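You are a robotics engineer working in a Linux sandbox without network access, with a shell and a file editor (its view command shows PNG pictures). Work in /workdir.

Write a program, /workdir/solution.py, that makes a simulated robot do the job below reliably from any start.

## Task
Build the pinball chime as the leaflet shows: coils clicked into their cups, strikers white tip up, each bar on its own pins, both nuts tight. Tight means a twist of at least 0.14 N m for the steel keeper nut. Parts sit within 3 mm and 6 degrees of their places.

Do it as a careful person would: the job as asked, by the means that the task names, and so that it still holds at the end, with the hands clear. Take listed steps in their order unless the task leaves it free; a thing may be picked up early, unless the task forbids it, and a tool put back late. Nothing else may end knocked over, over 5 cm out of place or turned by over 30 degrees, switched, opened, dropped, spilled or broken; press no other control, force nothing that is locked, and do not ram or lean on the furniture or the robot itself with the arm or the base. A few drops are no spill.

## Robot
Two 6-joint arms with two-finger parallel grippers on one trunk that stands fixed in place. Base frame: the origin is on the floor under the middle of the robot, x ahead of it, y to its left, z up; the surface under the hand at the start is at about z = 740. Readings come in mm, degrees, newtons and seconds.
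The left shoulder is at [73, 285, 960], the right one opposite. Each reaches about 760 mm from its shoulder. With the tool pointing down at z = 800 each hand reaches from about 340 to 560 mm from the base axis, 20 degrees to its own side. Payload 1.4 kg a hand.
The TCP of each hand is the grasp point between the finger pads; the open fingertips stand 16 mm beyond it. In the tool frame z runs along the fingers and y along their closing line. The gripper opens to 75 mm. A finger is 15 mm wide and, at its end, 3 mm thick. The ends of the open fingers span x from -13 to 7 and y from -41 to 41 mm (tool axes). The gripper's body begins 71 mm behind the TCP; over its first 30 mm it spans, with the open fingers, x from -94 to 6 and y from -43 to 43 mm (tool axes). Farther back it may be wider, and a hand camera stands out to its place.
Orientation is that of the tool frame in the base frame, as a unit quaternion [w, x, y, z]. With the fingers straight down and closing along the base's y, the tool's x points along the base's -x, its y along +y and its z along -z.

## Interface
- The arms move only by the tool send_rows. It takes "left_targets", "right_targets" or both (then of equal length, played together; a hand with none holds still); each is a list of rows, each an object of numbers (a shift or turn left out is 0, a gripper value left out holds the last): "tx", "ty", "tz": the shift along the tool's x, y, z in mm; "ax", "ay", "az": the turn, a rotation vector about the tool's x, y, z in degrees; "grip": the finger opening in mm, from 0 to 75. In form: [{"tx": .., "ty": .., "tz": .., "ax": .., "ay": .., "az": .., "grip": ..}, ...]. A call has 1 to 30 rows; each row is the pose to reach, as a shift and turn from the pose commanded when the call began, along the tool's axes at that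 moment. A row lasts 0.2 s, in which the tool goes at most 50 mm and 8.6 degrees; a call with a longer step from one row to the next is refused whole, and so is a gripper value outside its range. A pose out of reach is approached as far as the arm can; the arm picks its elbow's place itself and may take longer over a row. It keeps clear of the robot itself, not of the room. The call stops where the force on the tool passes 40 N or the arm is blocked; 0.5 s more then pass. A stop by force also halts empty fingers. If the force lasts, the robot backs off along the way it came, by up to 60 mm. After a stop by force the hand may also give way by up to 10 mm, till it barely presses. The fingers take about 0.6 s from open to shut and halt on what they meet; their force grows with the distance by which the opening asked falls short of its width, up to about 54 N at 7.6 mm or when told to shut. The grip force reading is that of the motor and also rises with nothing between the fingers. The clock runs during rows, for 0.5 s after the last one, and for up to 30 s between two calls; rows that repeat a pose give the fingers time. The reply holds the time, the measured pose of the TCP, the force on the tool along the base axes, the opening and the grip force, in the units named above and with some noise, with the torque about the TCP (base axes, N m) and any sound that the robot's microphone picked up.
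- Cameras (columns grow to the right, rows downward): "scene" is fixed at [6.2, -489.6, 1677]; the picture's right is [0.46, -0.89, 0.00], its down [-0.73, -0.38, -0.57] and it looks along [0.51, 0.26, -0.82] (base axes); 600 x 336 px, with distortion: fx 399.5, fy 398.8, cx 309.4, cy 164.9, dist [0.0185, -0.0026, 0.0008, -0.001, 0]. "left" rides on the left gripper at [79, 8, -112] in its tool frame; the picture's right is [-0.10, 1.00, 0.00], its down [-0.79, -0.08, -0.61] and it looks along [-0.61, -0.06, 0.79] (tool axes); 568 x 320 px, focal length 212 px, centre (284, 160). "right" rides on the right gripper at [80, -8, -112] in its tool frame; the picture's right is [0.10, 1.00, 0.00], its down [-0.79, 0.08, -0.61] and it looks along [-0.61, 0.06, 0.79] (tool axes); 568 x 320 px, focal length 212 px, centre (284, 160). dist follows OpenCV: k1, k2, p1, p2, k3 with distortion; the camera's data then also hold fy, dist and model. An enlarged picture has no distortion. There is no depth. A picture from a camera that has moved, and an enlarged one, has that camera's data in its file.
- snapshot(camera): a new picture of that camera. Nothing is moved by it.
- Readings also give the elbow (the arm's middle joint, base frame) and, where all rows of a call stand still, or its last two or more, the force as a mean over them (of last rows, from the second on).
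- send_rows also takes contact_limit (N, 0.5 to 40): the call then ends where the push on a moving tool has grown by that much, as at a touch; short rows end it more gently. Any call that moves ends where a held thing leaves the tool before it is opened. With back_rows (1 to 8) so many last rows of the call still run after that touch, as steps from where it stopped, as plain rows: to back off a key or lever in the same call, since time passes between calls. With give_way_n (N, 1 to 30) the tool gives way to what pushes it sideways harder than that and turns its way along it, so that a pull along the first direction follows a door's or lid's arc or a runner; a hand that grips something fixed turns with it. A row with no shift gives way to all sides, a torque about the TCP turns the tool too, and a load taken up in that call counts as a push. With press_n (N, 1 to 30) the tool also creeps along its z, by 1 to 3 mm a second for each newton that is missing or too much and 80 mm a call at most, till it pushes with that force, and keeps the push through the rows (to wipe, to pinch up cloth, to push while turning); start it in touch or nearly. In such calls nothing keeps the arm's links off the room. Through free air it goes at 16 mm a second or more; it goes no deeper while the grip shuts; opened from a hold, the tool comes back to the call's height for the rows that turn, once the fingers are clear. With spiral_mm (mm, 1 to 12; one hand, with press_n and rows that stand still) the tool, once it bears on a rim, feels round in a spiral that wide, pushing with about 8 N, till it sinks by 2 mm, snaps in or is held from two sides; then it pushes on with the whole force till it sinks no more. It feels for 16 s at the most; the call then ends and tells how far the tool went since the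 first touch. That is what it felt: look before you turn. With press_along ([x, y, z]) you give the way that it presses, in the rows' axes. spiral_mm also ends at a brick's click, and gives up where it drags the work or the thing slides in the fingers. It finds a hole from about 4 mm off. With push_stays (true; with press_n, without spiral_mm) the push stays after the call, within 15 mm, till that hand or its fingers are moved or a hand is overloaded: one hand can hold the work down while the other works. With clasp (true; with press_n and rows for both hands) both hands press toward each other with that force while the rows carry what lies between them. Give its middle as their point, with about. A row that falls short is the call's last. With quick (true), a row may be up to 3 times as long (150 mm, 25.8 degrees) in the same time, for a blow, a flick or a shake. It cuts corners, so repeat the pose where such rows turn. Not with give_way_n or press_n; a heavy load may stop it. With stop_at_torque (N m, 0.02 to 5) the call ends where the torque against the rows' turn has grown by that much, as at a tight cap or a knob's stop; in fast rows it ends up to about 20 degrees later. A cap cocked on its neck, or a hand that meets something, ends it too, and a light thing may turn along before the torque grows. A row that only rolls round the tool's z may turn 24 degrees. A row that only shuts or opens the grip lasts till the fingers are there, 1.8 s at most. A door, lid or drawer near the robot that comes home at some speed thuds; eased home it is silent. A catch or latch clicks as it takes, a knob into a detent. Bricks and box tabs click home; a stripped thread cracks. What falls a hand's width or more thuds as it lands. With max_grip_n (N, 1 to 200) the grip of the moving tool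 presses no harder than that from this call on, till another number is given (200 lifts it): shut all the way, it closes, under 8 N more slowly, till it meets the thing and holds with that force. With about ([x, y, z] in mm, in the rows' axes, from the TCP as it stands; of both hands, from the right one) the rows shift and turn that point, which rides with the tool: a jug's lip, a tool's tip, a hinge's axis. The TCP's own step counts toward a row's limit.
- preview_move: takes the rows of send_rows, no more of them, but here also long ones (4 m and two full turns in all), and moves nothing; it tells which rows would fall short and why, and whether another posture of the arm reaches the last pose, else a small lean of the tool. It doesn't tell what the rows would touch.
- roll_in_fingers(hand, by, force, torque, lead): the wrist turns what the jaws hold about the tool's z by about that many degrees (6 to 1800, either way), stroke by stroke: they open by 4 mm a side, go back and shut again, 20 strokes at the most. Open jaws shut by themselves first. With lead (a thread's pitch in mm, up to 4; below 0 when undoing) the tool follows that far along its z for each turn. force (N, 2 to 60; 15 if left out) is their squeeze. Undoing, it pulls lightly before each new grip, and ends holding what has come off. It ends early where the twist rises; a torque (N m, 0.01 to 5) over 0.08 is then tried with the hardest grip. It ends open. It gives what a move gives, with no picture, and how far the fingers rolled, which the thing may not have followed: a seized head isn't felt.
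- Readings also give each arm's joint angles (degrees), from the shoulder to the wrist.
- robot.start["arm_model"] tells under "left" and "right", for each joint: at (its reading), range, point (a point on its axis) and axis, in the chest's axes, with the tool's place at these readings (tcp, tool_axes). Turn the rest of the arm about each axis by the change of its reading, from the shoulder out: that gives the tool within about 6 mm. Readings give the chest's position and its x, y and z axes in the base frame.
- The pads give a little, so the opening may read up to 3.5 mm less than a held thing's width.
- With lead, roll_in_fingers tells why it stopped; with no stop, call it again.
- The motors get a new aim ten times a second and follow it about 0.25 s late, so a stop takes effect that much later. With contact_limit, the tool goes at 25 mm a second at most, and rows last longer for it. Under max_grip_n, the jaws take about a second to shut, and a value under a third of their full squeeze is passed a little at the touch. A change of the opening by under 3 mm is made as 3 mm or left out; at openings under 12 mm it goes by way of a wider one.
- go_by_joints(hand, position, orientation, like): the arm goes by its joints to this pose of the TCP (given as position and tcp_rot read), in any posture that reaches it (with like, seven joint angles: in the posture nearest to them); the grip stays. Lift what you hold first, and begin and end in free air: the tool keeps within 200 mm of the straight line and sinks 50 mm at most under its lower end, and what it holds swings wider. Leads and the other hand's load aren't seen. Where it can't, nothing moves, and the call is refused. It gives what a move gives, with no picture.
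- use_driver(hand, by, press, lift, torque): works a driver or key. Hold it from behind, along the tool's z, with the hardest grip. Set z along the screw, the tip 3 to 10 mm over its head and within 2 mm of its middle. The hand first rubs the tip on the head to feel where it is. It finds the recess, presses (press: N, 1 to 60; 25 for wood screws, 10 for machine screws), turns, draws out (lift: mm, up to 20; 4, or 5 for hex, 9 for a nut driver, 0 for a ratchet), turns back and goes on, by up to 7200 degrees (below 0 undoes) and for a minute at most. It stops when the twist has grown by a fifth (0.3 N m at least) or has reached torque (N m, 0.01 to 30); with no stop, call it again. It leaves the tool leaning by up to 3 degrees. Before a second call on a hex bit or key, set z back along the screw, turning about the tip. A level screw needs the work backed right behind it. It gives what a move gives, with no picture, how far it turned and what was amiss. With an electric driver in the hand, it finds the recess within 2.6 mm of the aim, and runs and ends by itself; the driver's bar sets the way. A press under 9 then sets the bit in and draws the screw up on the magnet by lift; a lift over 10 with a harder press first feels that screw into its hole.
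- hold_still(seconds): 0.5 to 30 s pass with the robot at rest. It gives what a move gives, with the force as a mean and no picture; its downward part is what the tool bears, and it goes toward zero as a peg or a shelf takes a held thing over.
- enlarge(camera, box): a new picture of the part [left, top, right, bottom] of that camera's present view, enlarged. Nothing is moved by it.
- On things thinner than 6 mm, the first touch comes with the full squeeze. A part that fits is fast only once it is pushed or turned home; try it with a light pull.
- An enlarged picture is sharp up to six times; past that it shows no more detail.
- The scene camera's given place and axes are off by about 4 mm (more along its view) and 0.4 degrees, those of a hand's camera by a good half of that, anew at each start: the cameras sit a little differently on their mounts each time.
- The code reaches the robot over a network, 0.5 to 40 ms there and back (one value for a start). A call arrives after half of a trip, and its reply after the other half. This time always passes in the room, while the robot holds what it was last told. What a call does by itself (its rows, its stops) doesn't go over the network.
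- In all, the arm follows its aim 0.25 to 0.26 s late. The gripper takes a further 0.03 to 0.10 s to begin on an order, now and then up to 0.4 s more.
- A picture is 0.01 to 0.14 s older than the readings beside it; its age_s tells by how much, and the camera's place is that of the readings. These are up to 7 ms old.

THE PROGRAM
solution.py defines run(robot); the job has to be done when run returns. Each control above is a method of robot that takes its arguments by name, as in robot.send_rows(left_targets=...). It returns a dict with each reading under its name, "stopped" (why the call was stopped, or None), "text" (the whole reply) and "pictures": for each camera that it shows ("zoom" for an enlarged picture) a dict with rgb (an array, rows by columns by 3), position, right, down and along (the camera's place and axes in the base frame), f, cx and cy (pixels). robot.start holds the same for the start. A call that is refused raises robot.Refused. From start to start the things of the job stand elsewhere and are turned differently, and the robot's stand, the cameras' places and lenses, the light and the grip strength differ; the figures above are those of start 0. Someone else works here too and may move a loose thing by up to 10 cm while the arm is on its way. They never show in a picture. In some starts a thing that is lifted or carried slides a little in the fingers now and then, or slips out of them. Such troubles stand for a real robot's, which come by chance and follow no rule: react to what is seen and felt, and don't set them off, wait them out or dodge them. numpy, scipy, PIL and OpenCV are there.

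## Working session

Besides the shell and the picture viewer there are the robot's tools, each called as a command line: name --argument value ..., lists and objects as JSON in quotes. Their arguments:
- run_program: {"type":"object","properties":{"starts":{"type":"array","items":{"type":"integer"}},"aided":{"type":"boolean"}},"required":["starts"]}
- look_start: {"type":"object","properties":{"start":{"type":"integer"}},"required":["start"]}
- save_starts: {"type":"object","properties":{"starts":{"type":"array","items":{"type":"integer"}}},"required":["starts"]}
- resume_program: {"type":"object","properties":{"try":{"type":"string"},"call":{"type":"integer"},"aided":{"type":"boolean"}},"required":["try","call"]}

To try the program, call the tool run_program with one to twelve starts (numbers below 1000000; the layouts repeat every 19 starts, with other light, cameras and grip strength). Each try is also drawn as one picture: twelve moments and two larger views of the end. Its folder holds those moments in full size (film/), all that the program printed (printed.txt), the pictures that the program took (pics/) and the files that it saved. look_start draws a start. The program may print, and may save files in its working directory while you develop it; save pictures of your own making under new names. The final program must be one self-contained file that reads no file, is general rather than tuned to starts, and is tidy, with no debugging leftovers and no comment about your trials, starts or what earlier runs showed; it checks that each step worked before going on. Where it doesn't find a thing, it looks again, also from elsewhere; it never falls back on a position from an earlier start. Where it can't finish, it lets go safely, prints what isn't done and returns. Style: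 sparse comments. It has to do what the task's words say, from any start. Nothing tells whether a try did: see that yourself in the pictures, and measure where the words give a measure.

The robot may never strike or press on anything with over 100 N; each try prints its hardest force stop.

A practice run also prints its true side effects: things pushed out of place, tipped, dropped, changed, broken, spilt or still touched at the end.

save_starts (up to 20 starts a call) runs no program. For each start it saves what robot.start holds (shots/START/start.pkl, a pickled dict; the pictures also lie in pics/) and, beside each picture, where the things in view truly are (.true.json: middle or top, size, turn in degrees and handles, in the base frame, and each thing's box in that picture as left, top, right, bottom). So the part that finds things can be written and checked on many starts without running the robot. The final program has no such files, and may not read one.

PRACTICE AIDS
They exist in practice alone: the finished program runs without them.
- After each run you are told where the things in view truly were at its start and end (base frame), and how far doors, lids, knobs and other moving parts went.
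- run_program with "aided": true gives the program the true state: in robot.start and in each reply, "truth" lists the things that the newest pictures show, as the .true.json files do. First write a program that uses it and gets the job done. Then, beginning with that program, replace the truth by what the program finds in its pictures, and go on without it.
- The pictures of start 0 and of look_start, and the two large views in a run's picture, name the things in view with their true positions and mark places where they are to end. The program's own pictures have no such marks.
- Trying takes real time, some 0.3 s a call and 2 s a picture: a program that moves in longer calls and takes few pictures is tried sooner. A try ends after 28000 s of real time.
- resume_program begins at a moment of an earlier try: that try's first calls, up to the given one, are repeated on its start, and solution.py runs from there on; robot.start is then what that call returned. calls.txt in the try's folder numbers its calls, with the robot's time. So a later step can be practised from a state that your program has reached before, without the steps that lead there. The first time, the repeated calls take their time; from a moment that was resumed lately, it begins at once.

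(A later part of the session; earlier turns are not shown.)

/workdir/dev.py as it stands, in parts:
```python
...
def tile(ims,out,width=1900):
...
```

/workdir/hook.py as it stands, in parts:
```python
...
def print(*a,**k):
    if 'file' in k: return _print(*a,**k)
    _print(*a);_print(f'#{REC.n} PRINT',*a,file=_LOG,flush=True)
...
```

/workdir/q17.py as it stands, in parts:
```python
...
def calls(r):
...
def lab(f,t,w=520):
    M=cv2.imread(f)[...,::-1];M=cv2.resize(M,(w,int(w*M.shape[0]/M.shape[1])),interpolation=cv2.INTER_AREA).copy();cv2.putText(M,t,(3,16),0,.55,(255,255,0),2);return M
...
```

View /workdir/tmp/v.png

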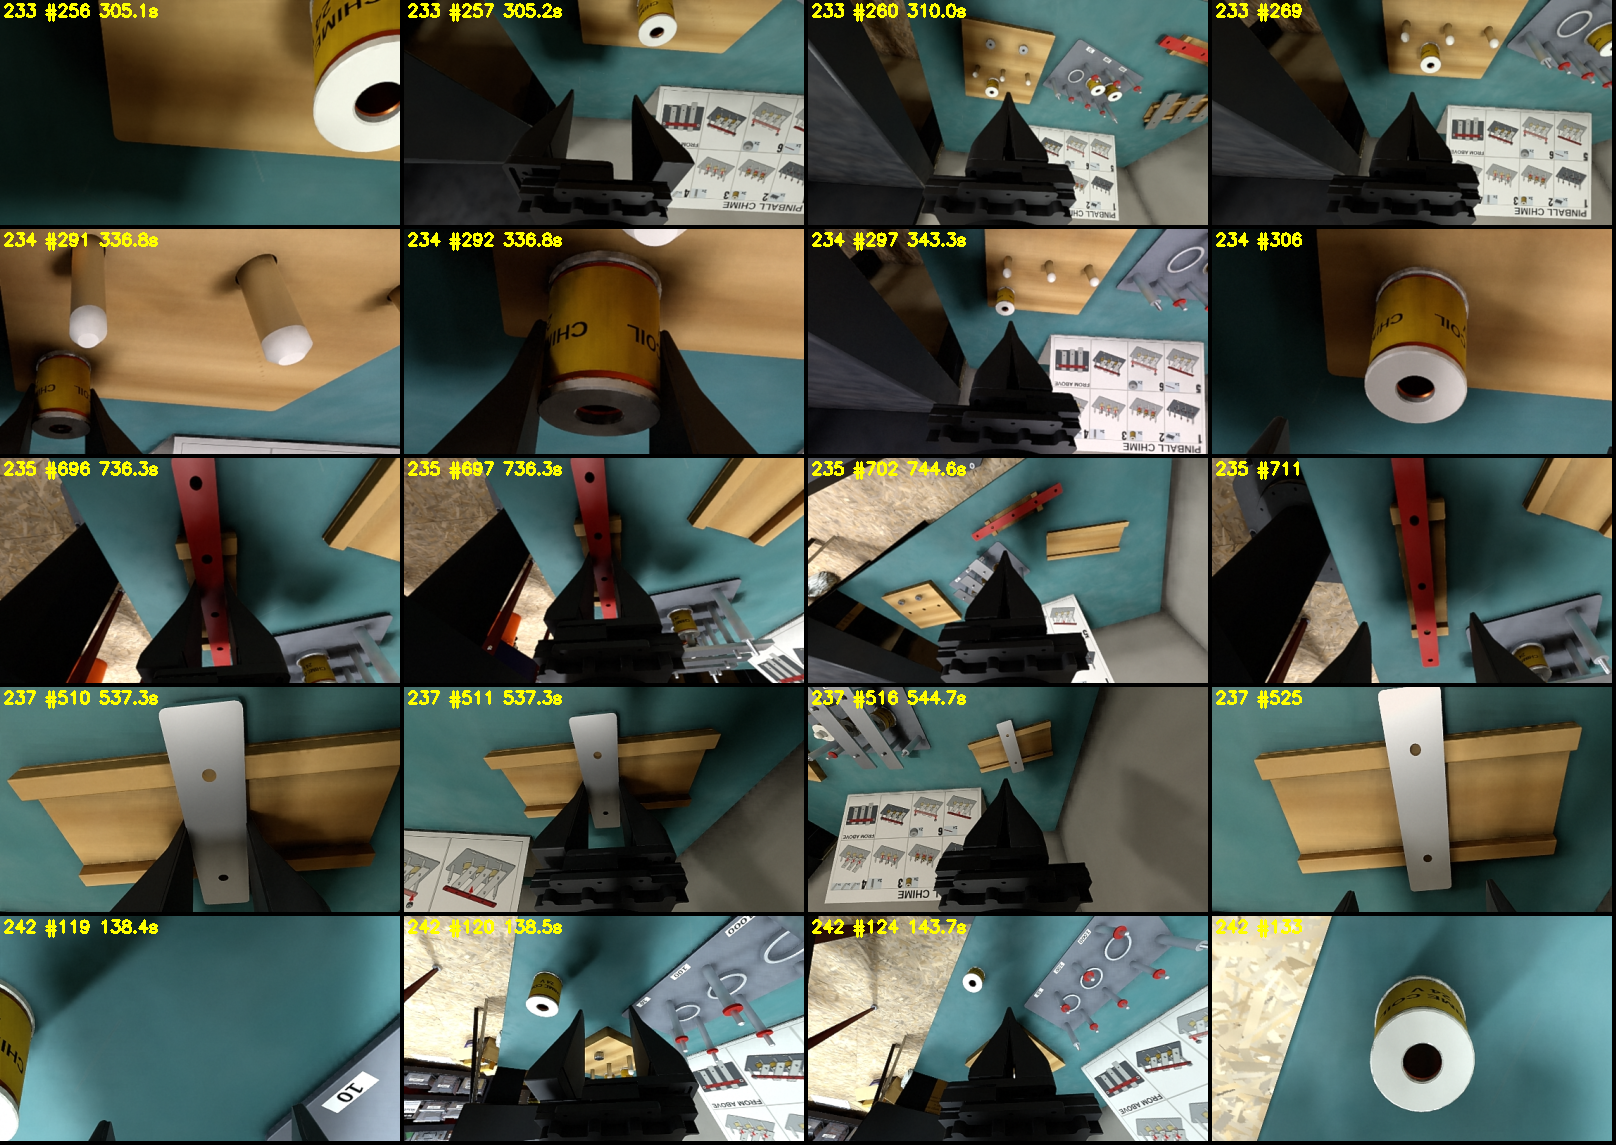

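View /workdir/tmp/v.png

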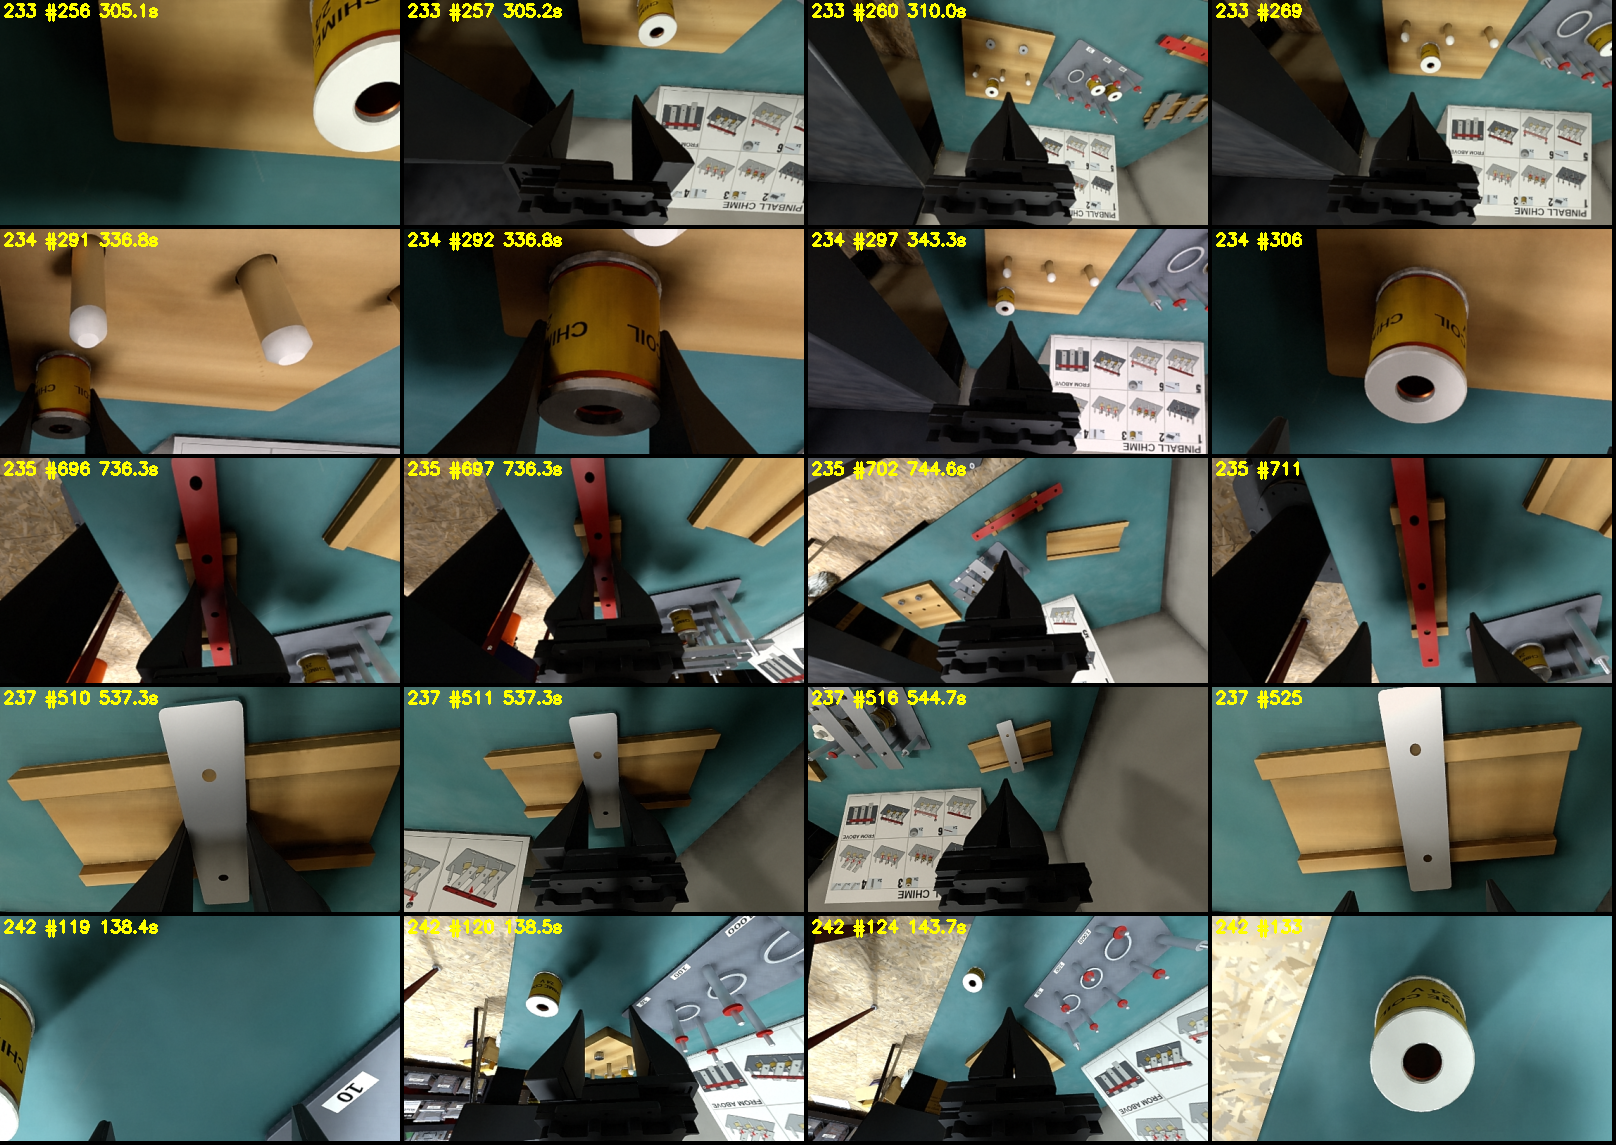

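```bash
cd /workdir && md5sum solution.py && cat src/*.py | md5sum && wc -l solution.py && cat q17.py && ls -d */ | head -80
```

```text
d537a37908dd3b527063e28ab62c4b5a  solution.py
d537a37908dd3b527063e28ab62c4b5a  -
1875 solution.py
import glob,sys,cv2,os,json,numpy as np
from dev import tile
def calls(r):
    C=[l.split() for l in open(r+'/calls.txt') if l[0].isdigit()]
    P=[f for f in sorted(glob.glob(r+'/pics/*.png'),key=lambda f:int(os.path.basename(f).split('_')[0])) if not os.path.basename(f).startswith('000')]
    out=[];k=0
    for c in C:
        f=None
        if c[3] in('snapshot','enlarge'): f=P[k];k+=1
        out.append((int(c[0]),float(c[1]),c[3],f))
    assert k==len(P),(k,len(P))
    return out
def lab(f,t,w=520):
    M=cv2.imread(f)[...,::-1];M=cv2.resize(M,(w,int(w*M.shape[0]/M.shape[1])),interpolation=cv2.INTER_AREA).copy();cv2.putText(M,t,(3,16),0,.55,(255,255,0),2);return M
if __name__=='__main__':
    ims=[]
    for s in sys.argv[2:]:
        r=glob.glob(f'runs/{sys.argv[1]}_start{s}')[0];C=calls(r)
        ev=[i for i in range(len(C)-6) if C[i][2]=='snapshot' and all(c[2]=='enlarge' for c in C[i+1:i+7]) and C[i][1]>95]
        print(s,[(C[i][0],C[i][1]) for i in ev])
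        for i in ev[:1]:
            prev=[c for c in C[:i] if c[3]]
            print('  ',' '.join(c[2][0:2] for c in C[i-16:i]))
            ims+=[lab(c[3],f'{s} #{c[0]} {c[1]}s',400) for c in prev[-2:]+[C[i]]]
            z=[c for c in C[i+7:] if c[3]][0];ims.append(lab(z[3],f'{s} #{z[0]}',400))
    tile(ims,'tmp/v.png',1620)
__pycache__/
pics/
runs/
shots/
src/
src_027/
src_028/
src_031/
src_034/
src_043/
src_045/
src_049/
src_053/
start0/
tmp/
```

```bash
cd /workdir && ls -d runs/053_* && for r in runs/053_*; do echo "== $r"; cat $r/printed.txt; done; ls runs/053_start234; sed -n 1,400p src/g_job.py
```

```text
runs/053_start233
runs/053_start234
runs/053_start235
runs/053_start236
runs/053_start237
runs/053_start238
runs/053_start239
runs/053_start240
runs/053_start241
runs/053_start242
runs/053_start243
runs/053_start244
== runs/053_start233
Trying again: the coil was lost from sight.
left nut: tightened with 0.22 N m
right nut: tightened with 0.23 N m
The chime is built.
== runs/053_start234
Trying again: the coil was lost from sight.
Trying again: the medium bar does not sit in its place.
left nut: tightened with 0.26 N m
right nut: tightened with 0.21 N m
The chime is built.
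== runs/053_start235
Trying again: the keeper strip was lost from sight.
left nut: tightened with 0.27 N m
right nut: tightened with 0.22 N m
The chime is built.
== runs/053_start236
left nut: tightened with 0.22 N m
right nut: tightened with 0.17 N m
The chime is built.
== runs/053_start237
Trying again: the short bar was lost from sight.
left nut: tightened with 0.29 N m
right nut: tightened with 0.22 N m
The chime is built.
== runs/053_start238
left nut: tightened with 0.30 N m
right nut: tightened with 0.26 N m
The chime is built.
== runs/053_start239
left nut: tightened with 0.27 N m
right nut: tightened with 0.24 N m
The chime is built.
== runs/053_start240
left nut: tightened with 0.24 N m
right nut: tightened with 0.24 N m
The chime is built.
== runs/053_start241
left nut: tightened with 0.24 N m
right nut: tightened with 0.23 N m
The chime is built.
== runs/053_start242
Trying again: the coil was lost from sight.
left nut: tightened with 0.34 N m
right nut: tightened with 0.22 N m
The chime is built.
== runs/053_start243
left nut: tightened with 0.23 N m
right nut: tightened with 0.19 N m
The chime is built.
== runs/053_start244
left nut: tightened with 0.22 N m
right nut: tightened with 0.21 N m
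The chime is built.
calls.txt
film
film.png
pics
printed.txt
solution.py


# ---------------------------------------------------------------- picking and placing

class Builder(Bench):
    def __init__(self, robot):
        super().__init__(robot)
        self.fitted, self.todo = [], [step[0] for step in self.steps()]

    def ways(self, part, site, among=None, sway=0):
        """Those arms and holds that will do for a part at site, the best first."""
        if among is None:
            among = [Way(merit, arm, hold) for merit, hold in part.holds for arm in self.arms]
        cloud = self.cloud(part)
        ways = [way._replace(merit=way.merit * stance(way.arm, part, way.hold, site, cloud, sway)[0]) for way in among]
        return sorted((way for way in ways if way.merit > 0), key=lambda way: -way.merit)

    def free_spots(self, part):
        """Poses on the bare table, among the things of the job, that leave room for a part; the best first."""
        taken = np.vstack([self.rests, self.cloud(part)])[::3, :2]
        hull, near = ConvexHull(taken).equations, cKDTree(taken)
        outline, spots, chosen = part.own.cloud()[::5], [], []
        for x in range(240, 720, 10):
            for y in range(-560, 560, 20):
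                way = np.mean([bearing((x, y) - arm.chain.base[:2]) for arm in self.arms])
                for turn in (0, -20, 20, -40, 40, -60, 60) if part.period else (0,):
                    T = flat(x, y, TABLE, way + turn - part.way)
                    points = apply(T, outline)[:, :2]
                    if (points @ hull[:, :2].T + hull[:, 2]).max() < 15 and (room := near.query(points)[0].min()) > 16:
                        spots.append((min(room, 45) - abs(turn) / 10 - np.hypot(x - 380, y) / 12, T))
        for _, T in sorted(spots, key=lambda spot: -spot[0]):
            if len(chosen) < 30 and all(norm(gap(T, other)) > 35 for other in chosen):
                chosen.append(T)
        return chosen

    def stopover(self, part, inward, onward, spots):
        """The merit, way in and spot of the best change from one of the inward ways to one of the onward ways."""
        best = 0.0, None, None
        for spot in spots if inward else []:
            first = self.ways(part, spot, inward, part.sway)
            if first and first[0].merit > best[0]:
                then = [1.0] if onward is None else [way.merit for way in self.ways(part, spot, onward)]
                merit = min(first[0].merit, max(then, default=0))
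                if merit > best[0]:
                    best = merit, first[0], spot
            if best[0] > 0.6 * min(inward[0].merit, onward[0].merit if onward else 1):
                break
        return best

    def righting(self, part, inward):
        """A stopover that stands a tumbled part up, or else lays it so that the next one can."""
        spots = self.free_spots(part)[:10]
        best = self.stopover(part, inward, None, spots)
        if best[0] < 0.15:
            onward = [way._replace(merit=1.0) for spot in spots[:2] for way in self.ways(part, spot, None, part.sway)
                      if abs(tilt_of(way.hold)) > 35]
            laid = [spot @ T for spot in spots[:5] for T in yawed(part.on_side, range(0, 360, 30))]
            merit, way, spot = self.stopover(part, inward, onward, laid)
            if merit / 3 > best[0]:
                best = merit / 3, way, spot
        return best

    def plan(self, parts, site):
        """The part and way that do best on the trip to site, and the spot for a change of grasp if it takes one."""
        upright, plans = [part for part in parts if not part.tumbled], []
        if upright:
            onward = self.onward(upright[0], site)
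            plans = [(way.merit, part, way, None) for part in upright for way in self.ways(part, part.T, onward)[:1]]
        for part in upright:
            if onward and all(plan[0] < 0.3 * onward[0].merit for plan in plans):
                merit, way, spot = self.stopover(part, self.ways(part, part.T)[:10], onward[:10], self.free_spots(part))
                plans += [(0.4 * merit, part, way, spot)] if way else []
        for part in parts:
            if part.tumbled and not plans:
                merit, way, spot = self.righting(part, self.ways(part, part.T))
                plans += [(merit, part, way, spot)] if way else []
        if not plans:
            raise Hopeless(f"no hand can take the {parts[0].name} to its place")
        return max(plans, key=lambda plan: plan[0])[1:]

    def onward(self, part, site):
        """The ways of fitting a part; from a steep hand the holes of a flat one can't be seen."""
        return [way for way in self.ways(part, site) if not part.period or tilt_of(way.hold) < 38]

    def see_part(self, arm, part):
        """Updates the pose of a part, and that of its bed if enough of it is in view.

        The block is known by the parts on it too, so a moved part can make it look missing.
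        """
        bed = part.bed
        for _ in range(2):
            view = arm.look(*(apply(thing.T, thing.own.corners()) for thing in (bed, part) if thing), wide=not bed)
            in_view = bed and len(view.visible(bed.shape, inv(arm.camera) @ bed.T)[0]) >= 70
            missing = [bed] if in_view and not self.sight(arm, view, bed) else []
            if self.frame not in missing:
                if self.sight(arm, view, part):
                    return
                missing.insert(0, part)
        raise Lost(*missing)

    def reach(self, arm, part, hold):
        """Sets the open fingers round a part; hold is in the part's axes."""
        self.travel(arm, raised(part.T @ hold, 40), 60, exact=True)
        top = apply(part.T, part.own.corners())[:, 2].max() - apply(part.T @ hold, TIPS)[:, 2].min()
        pinch = np.array([0, 0, part.pinch[1]])
        for k in range(6):
            self.see_part(arm, part)
            goal = raised(part.T @ hold, 0 if k else top + 10)
            point = apply(arm.tool, pinch)
            shift, turn = apply(goal, pinch) - point, norm(gap(goal, arm.tool)[3:])
            if k > 1 and norm(shift) < 1.0 + 0.2 * k and turn < 2:
                return
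            if k < 2 or turn >= 2:
                arm.approach(goal, part.width + GAPE)
            else:
                arm.trim(point, 0.8 * shift)

    def pick(self, arm, part, hold):
        goal = stance(arm, part, hold, part.T, self.cloud(part))[1]
        hold = inv(part.T) @ goal
        touch_down = part.grounded(part.T) and apply(goal, TIPS)[:, 2].min() < part.floor(part.T) + 2.5
        self.reach(arm, part, hold)
        if touch_down:
            arm.steer(arm.pushing(apply(arm.tool, 16 * UP), (0.5, 1, 1.5, 1.5)))
        arm.jaws(0, part.force)
        if abs(arm.width - part.width + 1) > 3.5:
            arm.jaws(part.width + 2 * GAPE)
            raise Lost(part)
        place, pinch = part.place, apply(hold, part.pinch[1] * UP)
        with suppress(Lost):
            self.see_part(arm, part)
        if norm(apply(part.place, pinch) - apply(place, pinch)) > 6:
            part.place = place
        arm.load, arm.held = part, inv(arm.tool) @ part.T @ flat(0, 0, 0, heading_of(hold) - part.way)
        self.forget(part)
        arm.lift(28, 6)

    def see_load(self, arm, view):
        """Measures how the load sits in the fingers."""
        part = arm.load
        self.screen(arm, view, part)
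        start, pivot = inv(arm.mount) @ arm.held, apply(inv(arm.held), (0, 0, part.pinch[1]))
        spin = 1.0 if part.period else 0.01
        fit = Fit(view, part.own, start, (0.5, 0.5, 0.5, 0.7, 0.7, 0.7 * spin), 1.5, pivot)
        wide = Fit(view, part.own, start, (3, 3, 3, 5, 5, 3 * spin), 6, pivot)
        if wide.score > fit.score + 0.1:
            fit = wide
        if fit.score < 0.6:
            centre = pose((0, 0, part.pinch[1]))
            slid = [inv(arm.mount) @ centre @ pose((x, 0, z), rot((0, a, 0))) @ inv(centre) @ arm.held
                    for a in (0, -12, 12, -24, 24) for x in (0, -8, 8) for z in (0, 7)]
            fits = [Fit(view, part.own, T, (5, 5, 5, 7, 7, 3 * spin), 6, pivot) for T in slid]
            fit = max([fit] + [f for f in fits if f.score > 0.65 and f.count > 0.6 * fit.count], key=lambda f: f.score)
        if fit.score > 0.5:
            arm.held = arm.mount @ fit.T
        return fit.score > 0.5

    def offset(self, arm, seat):
        """Looks, and gives the load's pose in the axes of its seat."""
        load, site = arm.tool @ arm.held, self.frame.T @ seat
        details = [np.vstack([apply(load, spot), apply(site, spot)]) for spot in arm.load.spots]
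        for _ in range(3):
            view = arm.look(*details, apply(self.frame.T, self.frame.own.corners()))
            missing = self.frame if not self.sight(arm, view, self.frame) else \
                None if self.see_load(arm, view) else arm.load
            if not missing:
                return inv(self.frame.T @ seat) @ arm.tool @ arm.held
        raise Lost(missing)

    def miss(self, part, off):
        return float(np.hypot(*(apply(off, part.ends) - part.ends)[:, :2].T).max())

    def over_seat(self, arm, seat, height):
        return self.frame.T @ seat @ flat(0, 0, height) @ inv(arm.held)

    def carry(self, arm, seat, entry):
        """Takes the load to above its seat; gives the seat turned to suit the hand."""
        part = arm.load
        site = raised(self.frame.T @ seat, part.drop)
        turned = stance(arm, part, inv(arm.held), site, self.cloud(part))[1] @ arm.held
        seat = seat @ flat(0, 0, 0, yaw_of(inv(site) @ turned))
        self.travel(arm, self.over_seat(arm, seat, entry + 15), exact=True)
        self.offset(arm, seat)
        arm.approach(self.over_seat(arm, seat, entry + 13))
        self.offset(arm, seat)
        return seat

    def line_up(self, arm, seat, height):
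        """Brings the load to a height over its seat, averaging out the scatter of the approaches."""
        part, off, gain = arm.load, None, 1.0
        for k in range(6):
            if off is None or lean_of(off) > 1.5 or self.miss(part, pose(R=off[:3, :3])) > 0.5:
                arm.approach(self.over_seat(arm, seat, height))
                gain = 0.9
            else:
                point = apply(arm.tool @ arm.held, (0, 0, 0))
                arm.trim(point, gain * (apply(self.frame.T @ seat, height * UP) - point))
                gain = 0.6
            off = self.offset(arm, seat)
            if self.miss(part, off) < 0.6 + 0.1 * k and lean_of(off) < 1.5:
                break
        return off

    def insert(self, arm, seat, entry, stop):
        """Lowers the load past the height entry to the height stop."""
        part = arm.load
        for attempt in range(6):
            off = self.line_up(arm, seat, entry + 2.5)
            arm.lift(entry - 2 - off[2, 3], 2)
            off = self.offset(arm, seat)
            if apply(off, part.ends)[:, 2].max() > entry - 3 and self.miss(part, off) < 2:
                push = (5.0 if part.kind == "coil" else 2.5) + 0.5 * attempt
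                forces = push * np.array([0.2, 0.4, 0.6, 0.8, 1, 1, 1, 0.6, 0.3, 0])
                path = arm.pushing((arm.tool @ arm.held)[:3, 3], forces)
                arm.steer(path[:-3] + [raised(T, -4) for T in path[-3:]])
                off = self.offset(arm, seat)
            if apply(off, part.ends)[:, 2].max() < entry - 2.5 and self.miss(part, off) < 2:
                arm.lift(min(stop - off[2, 3], -0.5))
                return
        raise Failed(f"the {part.name} did not go in")

    def press(self, arm):
        """Pushes the load down till it snaps in."""
        arm.heard = ""
        for slant, most in ((0.25, 25), (0.1, 33)):
            rest, done = arm.aim, 0
            path = arm.pushing((arm.tool @ arm.held)[:3, 3], np.arange(1, most + 1), slant)
            for upto in range(17, most + 1, 4):
                if not arm.steer(path[done + 1:upto:2] + [path[upto - 1]] * 2):
                    arm.aim, done = arm.read, 0
                    break
                done = upto
                if arm.heard:
                    break
            arm.steer(path[:done][::-3] + arm.line(path[0] if done else arm.aim, rest, 8))
            if arm.heard:
                return
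        raise Failed(f"the {arm.load.name} did not snap in")

    def let_go(self, arm, seat):
        part = arm.load
        arm.load = None
        arm.jaws(part.width + GAPE)
        part.set_on(self.frame, seat)
        self.clear(arm, 8)
        return part

    def put_down(self, arm, spot=None):
        """Leaves the load on the table, at spot or wherever there is room."""
        part = arm.load
        self.clear(arm)
        spots = self.free_spots(part)
        if part.tumbled:
            spots += [T @ side for T in spots[:5] for side in yawed(part.on_side, range(0, 360, 45))]
        for spot in ([] if spot is None else [spot]) + spots:
            merit, goal = stance(arm, part, inv(arm.held), spot, self.cloud(part), part.sway)
            if merit > 0:
                break
        else:
            raise Failed(f"there is no room to put the {part.name} down")
        release = goal @ arm.held
        self.travel(arm, raised(goal, 40), exact=True)
        for height in (16, 8):
            view = arm.look(apply(arm.tool @ arm.held, part.own.corners()), wide=True)
            self.see_load(arm, view)
            if not part.tumbled or part.kind == "striker":
                goal = release @ inv(arm.held)
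            arm.approach(raised(goal, TABLE + height - arm.lowest(goal)))
        for _ in range(8):
            before = arm.tool[2, 3]
            arm.lift(-4, 2)
            if before - arm.tool[2, 3] < 1.2 and arm.lowest(arm.tool) < TABLE + 7:
                break
        else:
            raise Failed(f"the {part.name} did not get down to the table")
        arm.lift(3)
        left = arm.tool @ arm.held
        arm.load, part.level = None, TABLE
        part.set_on(None, flat(*left[:2, 3], TABLE, yaw_of(left)))
        arm.jaws(part.width + GAPE + 16 * part.tumbled)
        self.clear(arm, 8)
        if part.tumbled:
            self.forget(part)
            self.examine(arm, part, apply(left, part.middle))

    # ------------------------------------------------------------ the nuts

    def plan_strokes(self, nut):
        """The arm, tilt and first and last heading of the widest easy stroke round a nut."""
        site, cloud = nut.T[:3, 3], self.cloud(nut)
        cloud = cloud[np.hypot(*(cloud - site)[:, :2].T) > 25]
        best = 0.0, None
        for arm in self.arms:
            way = bearing(site - arm.chain.base)
            for tilt in range(0, 49, 6):
                def free(turn):
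                    T = flat(*site, way + turn) @ nut.hold(tilt, 0)
                    in_reach = arm.room(raised(T, 12)) > 14 and arm.room(raised(T, 50)) > 5
                    return in_reach and nut.hand.clearance(T, cloud) > 6

                first, last = (side * next((a for a in range(0, 90, 10) if not free(side * (a + 10))), 90)
                               for side in (1, -1))
                if free(0) and first - last + 50 - tilt > best[0] and first > last:
                    best = first - last + 50 - tilt, (arm, tilt, way + first, way + last)
        if best[1] is None:
            raise Hopeless("no hand can turn the nut")
        return best[1]

    def turned(self, arm, nut, angle):
        """The aim after the hand has gone round the nut's axis."""
        axis = pose(nut.T[:3, 3])
        return arm.as_read(axis @ flat(0, 0, 0, angle) @ inv(axis) @ arm.tool) @ inv(arm.read) @ arm.aim

    def stray(self, arm, nut):
        """Looks, and gives the shift that would centre the open fingers on a nut."""
        place = nut.place
        seen = self.sight(arm, arm.look(apply(nut.T, nut.own.corners())), nut)
        middle, nut.place = apply(nut.T, (nut.pinch[0] + 0.5) * UP), place
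        return seen * np.array([0.6, 0.6, 0.35]) * np.clip(middle - apply(arm.tool, nut.pinch[1] * UP), -5, 5)

    def twist(self, arm, nut):
        """The torque with which a nut resists being done up."""
        wrench = arm.wrench
        return wrench[5] + np.cross(arm.tool[:3, 3] - nut.T[:3, 3], wrench[:3])[2] / 1000

    def wring(self, arm, nut, path, enough):
        """Goes along a path in steps till the twist is enough; gives the twist reached twice, and the steps taken."""
        twists, taken = [0.0, self.twist(arm, nut)], 0
        while taken < len(path) and sorted(twists)[-2] < enough:
            arm.steer(arm.line(arm.aim, path[taken], 4, 4) + [path[taken]] * 2)
            twists.append(self.twist(arm, nut))
            taken += 1
        return sorted(twists)[-2], taken

    def screw(self, nut):
        """Runs a nut down its stud and tightens it; gives the twist beyond the arm's own friction."""
        arm, tilt, first, last = self.plan_strokes(nut)
        self.review(arm, nut)
        self.reach(arm, nut, flat(0, 0, 0, (first + last) / 2 - yaw_of(nut.T)) @ nut.hold(tilt, 0))
        n = int(np.ceil((first - last) / 8))
        shares = np.r_[0, (np.arange(n) + 0.5) / n, 1]
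        arc = [self.turned(arm, nut, (0.5 - s) * (first - last)) for s in shares]
        shifts, idle, hard = np.zeros((2, 3)), [0.05], [0.0]
        path, done = arc, len(arc) // 2
        for _ in range(int(4500 / (first - last))):
            arm.steer([raised(T, 4) for T in path[:done][::-1]] + [raised(path[0], 2), path[0]])
            shifts[0] += self.stray(arm, nut)
            path = [pose((1 - s, s) @ shifts) @ T for s, T in zip(shares, arc)]
            friction, done = np.clip(np.median(idle), 0.04, 0.08), 1
            arm.steer([path[0]] * 2, 0, max_grip_n=200)
            if arm.width < nut.width / 2:
                arm.jaws(nut.width + GAPE)
                raise Lost(nut)
            if max(hard) < TIGHT:
                free = arm.steer(path[1:], stop_at_torque=0.12)
                done = len(path) if free else 1 + int(np.argmin([norm(gap(arm.aim, T)[3:]) for T in path]))
                idle += [self.twist(arm, nut)] * free
            if done < len(path):
                twist, taken = self.wring(arm, nut, path[done:], friction + 1.5 * TIGHT)
                hard.append(twist - friction)
                done += taken
            arm.jaws(nut.width + GAPE)
            if max(hard) > 1.5 * TIGHT or sum(twist > TIGHT for twist in hard) > 3:
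                break
            if done == len(path):
                shifts[1] += self.stray(arm, nut)
        self.clear(arm, 8)
        nut.place = flat(*nut.place[:2, 3], NUT_SEAT + 1.5)
        self.review(arm, nut)
        if max(hard) < TIGHT or nut.place[2, 3] - NUT_SEAT > 3.2:
            raise Failed("the nut did not come down tight")
        return max(hard)

    # ------------------------------------------------------------ the job

    def steps(self):
        """In the leaflet's order: name, parts that will do, seat, and heights of entry, letting go and rest."""
        cups = {note: (x, BACK_ROW - span / 2) for note, (x, _, span) in NOTES.items()}
        for note, at in cups.items():
            yield f"coil of the {note} bar", self.coils, flat(*at, PLATE), RING - PLATE, 2, 0
        for note, at in cups.items():
            yield f"striker of the {note} bar", self.strikers, flat(*at, PLATE), 40, 10, 0
        for note, at in cups.items():
            yield f"{note} bar", [self.bars[note]], flat(*at, GROMMET), PIN_TOP - GROMMET, 0, 0
        yield "keeper strip", [self.strip], flat(0, BACK_ROW, SHOULDER), STUD_TOP - SHOULDER, 0, 0
        for side, x in (("left", -STUD_X), ("right", STUD_X)):
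            yield f"{side} nut", self.nuts, flat(x, BACK_ROW, NUT_SEAT), STUD_TOP - NUT_SEAT, 3.5, 4.4

    def fetch(self, parts, seat):
        """Gets one of the parts into a hand that can bring it to its seat."""
        for _ in range(6):
            self.find_lost()
            site = raised(self.frame.T @ seat, parts[0].drop)
            arm = next((arm for arm in self.arms if arm.load), None)
            if arm is None:
                part, way, spot = self.plan(parts, site)
                self.pick(way.arm, part, way.hold)
                if spot is None:
                    return way.arm
                self.put_down(way.arm, spot)
```

```bash
cd /workdir && sed -n 400,560p src/g_job.py; head -5 runs/053_start234/calls.txt; wc -l runs/053_start234/calls.txt; ls runs/053_start234/film
```

```text
                self.put_down(way.arm, spot)
                continue
            part, inward = arm.load, [Way(1.0, arm, inv(arm.held))]
            if part.tumbled:
                self.put_down(arm, self.righting(part, inward)[2])
            elif stance(arm, part, inv(arm.held), site, self.cloud(part))[0] > -0.1:
                return arm
            else:
                self.put_down(arm, self.stopover(part, inward, self.onward(part, site)[:10], self.free_spots(part))[2])
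        raise Failed(f"the {parts[0].name} could not be brought near")

    def review(self, arm, part):
        """Looks at the frame and a part on it from above, and from the sides if need be."""
        for height, swing in ((150, 0), (140, 35), (140, -35)):
            self.travel(arm, self.viewpoint(arm, (part.T[:3, 3] + self.frame.T[:3, 3]) / 2, height, swing))
            try:
                return self.see_part(arm, part)
            except Lost as why:
                lost = why
        raise lost

    def seated(self, part, seat):
        off = inv(seat) @ part.place
        return self.miss(part, off) < 2.5 and abs(off[2, 3]) < 2.8 and lean_of(off) < 5

    def place(self, arm, seat, entry, stop, rest):
        part = arm.load
        seat = self.carry(arm, seat, entry)
        part.tried.append(self.over_seat(arm, seat, part.drop))
        self.insert(arm, seat, entry, stop)
        if part.kind == "coil":
            self.press(arm)
            return self.let_go(arm, seat)
        seat = raised(seat, rest)
        self.let_go(arm, seat)
        for look in (self.see_part, self.review):
            with suppress(Lost):
                look(arm, part)
                if self.seated(part, seat):
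                    part.place = seat
                    return part
        self.review(arm, part)
        if not self.seated(part, seat):
            raise Failed(f"the {part.name} does not sit in its place")
        part.place = seat
        return part

    def give_up_on(self, thing):
        """Marks a thing as missing, after freeing the hand that had it."""
        for arm in self.arms:
            if arm.load is thing and arm.width > thing.width / 2:
                self.put_down(arm)
            elif arm.load is thing:
                arm.load = None
                thing.set_on(None, arm.tool @ arm.held)
        if thing not in self.fitted:
            self.forget(thing)

    def persist(self, action):
        """Tries an action again and again, finding what has gone astray in between."""
        lost = []
        for tries_left in range(7, -1, -1):
            try:
                while lost:
                    self.give_up_on(lost[0])
                    del lost[0]
                self.find_lost()
                return action()
            except Failed as why:
                if not tries_left or isinstance(why, Hopeless):
                    raise
                print(f"Trying again: {why}.")
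                lost = list(why.things) if isinstance(why, Lost) else lost

    def build(self):
        self.survey()
        for name, parts, seat, *heights in self.steps():
            def fit():
                return self.place(self.fetch([p for p in parts if p not in self.fitted], seat), seat, *heights)

            part = self.persist(fit)
            self.fitted.append(part)
            if part.kind == "nut":
                print(f"{name}: tightened with {self.persist(lambda: self.screw(part)):.2f} N m")
            self.todo.remove(name)

    def retire(self):
        for arm in self.arms:
            if arm.load:
                self.put_down(arm)
        for arm in self.arms:
            self.park(arm)


def run(robot):
    builder = Builder(robot)
    for task in (builder.build, builder.retire):
        try:
            task()
        except Exception as why:
            print(f"Stopped: {why}.")
    print("Not done: " + ", ".join(builder.todo) if builder.todo else "The chime is built.")
1 2.2 s send_rows
2 3.2 s hold_still
3 4.2 s hold_still
4 4.3 s enlarge
5 4.3 s enlarge
1301 runs/053_start234/calls.txt
00_0s.png
01_53s.png
02_95s.png
03_156s.png
04_249s.png
05_381s.png
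06_529s.png
07_726s.png
08_894s.png
09_1110s.png
10_1299s.png
11_1597s.png
```

```bash
cd /workdir && cat > q18.py <<'EOF'
import sys,glob
from q17 import calls
r=glob.glob(f'runs/{sys.argv[1]}_start{sys.argv[2]}')[0]
C=calls(r)
L=[l.rstrip() for l in open(r+'/calls.txt') if l[0].isdigit()]
for l,c in zip(L,C):
    if int(sys.argv[3])<=c[0]<=int(sys.argv[4]): print(l[:110], (c[3] or '').split('/')[-1])
EOF
python3 q18.py 053 234 440 760 | awk '{printf "%s:%s:%s ", $1,$2,substr($4,1,4)} END{print ""}'
```

```text
440:508.9:send 441:509.9:hold 442:509.9:enla 443:509.9:snap 444:511.9:send 445:512.9:hold 446:513.0:enla 447:513.0:snap 448:514.8:send 449:517.1:send 450:521.7:send 451:522.7:hold 452:522.7:enla 453:522.7:enla 454:525.9:send 455:527.0:hold 456:527.0:enla 457:527.0:enla 458:529.4:send 459:530.5:hold 460:530.5:enla 461:530.5:enla 462:532.9:send 463:533.9:hold 464:535.0:hold 465:535.0:enla 466:535.0:enla 467:537.5:send 468:538.5:hold 469:538.5:enla 470:538.5:enla 471:539.7:send 472:540.8:hold 473:540.8:enla 474:540.8:enla 475:543.4:send 476:544.4:hold 477:545.4:hold 478:545.5:enla 479:545.5:enla 480:547.3:send 481:548.4:send 482:551.0:send 483:552.0:hold 484:552.0:enla 485:552.0:enla 486:553.5:send 487:558.4:send 488:559.4:hold 489:559.5:enla 490:559.5:enla 491:562.7:send 492:563.7:hold 493:563.7:enla 494:563.7:enla 495:566.1:send 496:567.1:hold 497:567.1:enla 498:567.1:enla 499:569.3:send 500:570.4:hold 501:570.4:enla 502:570.4:enla 503:572.5:send 504:574.8:send 505:579.3:send 506:580.3:hold 507:580.4:enla 508:580.4:enla 509:583.6:send 510:584.6:hold 511:584.6:enla 512:584.7:enla 513:587.1:send 514:588.1:hold 515:588.1:enla 516:588.2:enla 517:590.6:send 518:591.6:hold 519:591.6:enla 520:591.6:enla 521:592.9:send 522:593.9:hold 523:593.9:enla 524:593.9:enla 525:596.2:send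 526:597.3:send 527:599.8:send 528:600.8:hold 529:600.8:enla 530:600.9:enla 531:602.0:send 532:606.1:send 533:610.8:send 534:611.8:hold 535:612.8:hold 536:612.9:enla 537:612.9:snap 538:616.4:send 539:617.4:hold 540:617.4:enla 541:617.5:snap 542:619.8:send 543:620.8:hold 544:620.8:enla 545:620.9:snap 546:623.3:send 547:624.3:hold 548:625.4:hold 549:625.4:enla 550:625.4:snap 551:627.1:send 552:628.1:hold 553:628.1:enla 554:628.2:snap 555:629.9:send 556:632.3:send 557:636.6:send 558:637.6:hold 559:637.6:enla 560:637.6:enla 561:637.7:enla 562:640.1:send 563:641.1:hold 564:641.1:enla 565:641.1:enla 566:641.2:enla 567:643.6:send 568:644.6:hold 569:644.7:enla 570:644.7:enla 571:644.7:enla 572:647.1:send 573:648.2:hold 574:648.2:enla 575:648.2:enla 576:648.2:enla 577:650.7:send 578:651.7:hold 579:651.7:enla 580:651.7:enla 581:651.7:enla 582:654.2:send 583:655.2:hold 584:656.2:hold 585:656.2:enla 586:656.2:enla 587:656.3:enla 588:657.5:send 589:658.5:hold 590:658.5:enla 591:658.6:enla 592:658.6:enla 593:661.2:send 594:662.2:hold 595:662.2:enla 596:662.3:enla 597:662.3:enla 598:663.4:send 599:664.5:send 600:666.8:send 601:667.8:hold 602:667.8:enla 603:667.8:enla 604:673.2:send 605:674.3:hold 606:674.3:enla 607:674.3:snap 608:677.9:send 609:678.9:hold 610:678.9:enla 611:678.9:snap 612:681.3:send 613:682.3:hold 614:682.3:enla 615:682.3:snap 616:684.1:send 617:685.1:hold 618:685.1:enla 619:685.1:snap 620:686.9:send 621:689.2:send 622:694.3:send 623:695.4:hold 624:695.4:enla 625:695.4:enla 626:695.4:enla 627:697.9:send 628:698.9:hold 629:698.9:enla 630:699.0:enla 631:699.0:snap 632:701.4:send 633:702.4:hold 634:702.4:enla 635:702.5:enla 636:702.5:snap 637:704.0:send 638:705.0:hold 639:705.0:enla 640:705.0:enla 641:705.0:snap 642:707.7:send 643:708.7:hold 644:708.7:enla 645:708.7:enla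 646:708.7:snap 647:709.8:send 648:710.9:send 649:713.2:send 650:714.2:hold 651:715.2:hold 652:715.2:enla 653:715.3:enla 654:717.8:send 655:718.8:hold 656:718.8:enla 657:718.8:enla 658:719.7:send 659:720.7:hold 660:721.7:hold 661:721.7:enla 662:721.7:enla 663:726.1:send 664:727.1:hold 665:727.1:enla 666:727.2:enla 667:729.6:send 668:730.6:hold 669:730.7:enla 670:730.7:enla 671:733.1:send 672:734.1:hold 673:734.1:enla 674:734.2:snap 675:736.6:send 676:737.6:hold 677:737.6:enla 678:737.7:snap 679:740.1:send 680:741.1:hold 681:741.1:enla 682:741.1:snap 683:743.6:send 684:744.6:hold 685:744.6:enla 686:744.6:snap 687:746.5:send 688:747.5:hold 689:747.5:enla 690:747.5:snap 691:749.4:send 692:750.9:send 693:753.2:send 694:754.2:hold 695:754.3:enla 696:754.3:enla 697:754.3:enla 698:756.8:send 699:757.8:hold 700:757.8:enla 701:757.8:enla 702:757.9:enla 703:760.3:send 704:761.3:hold 705:761.3:enla 706:761.4:enla 707:761.4:enla 708:763.8:send 709:764.9:hold 710:765.9:hold 711:765.9:enla 712:765.9:enla 713:765.9:enla 714:768.4:send 715:769.4:hold 716:769.4:enla 717:769.4:enla 718:769.4:enla 719:771.9:send 720:772.9:hold 721:772.9:enla 722:772.9:enla 723:772.9:enla 724:775.4:send 725:776.4:hold 726:776.4:enla 727:776.4:enla 728:776.5:enla 729:777.5:send 730:778.5:hold 731:778.5:enla 732:778.5:enla 733:778.5:snap 734:781.2:send 735:782.2:hold 736:782.2:enla 737:782.2:enla 738:782.3:snap 739:783.1:send 740:784.2:send 741:786.6:send 742:787.6:hold 743:787.6:enla 744:787.6:enla 745:793.0:send 746:794.1:hold 747:794.1:enla 748:794.1:snap 749:797.9:send 750:798.9:hold 751:798.9:enla 752:798.9:snap 753:801.3:send 754:802.3:hold 755:802.3:enla 756:802.3:snap 757:804.7:send 758:805.7:hold 759:805.7:enla 760:805.7:snap 
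```

```bash
cd /workdir && cat > q19.py <<'EOF'
import sys,glob
from q17 import calls,lab
from dev import tile
r=glob.glob(f'runs/{sys.argv[1]}_start{sys.argv[2]}')[0]
C={c[0]:c for c in calls(r)}
tile([lab(C[int(n)][3],f'{sys.argv[2]} #{n} {C[int(n)][1]}s',400) for n in sys.argv[3:]],'tmp/v.png',1620)
EOF
python3 q19.py 053 234 619 624 625 626 634 635 639 640 641 644 645 646 652 653 656 657 661 662 665 666 669 670 673 674 690 695 736 743
```

```text
(no output)
```

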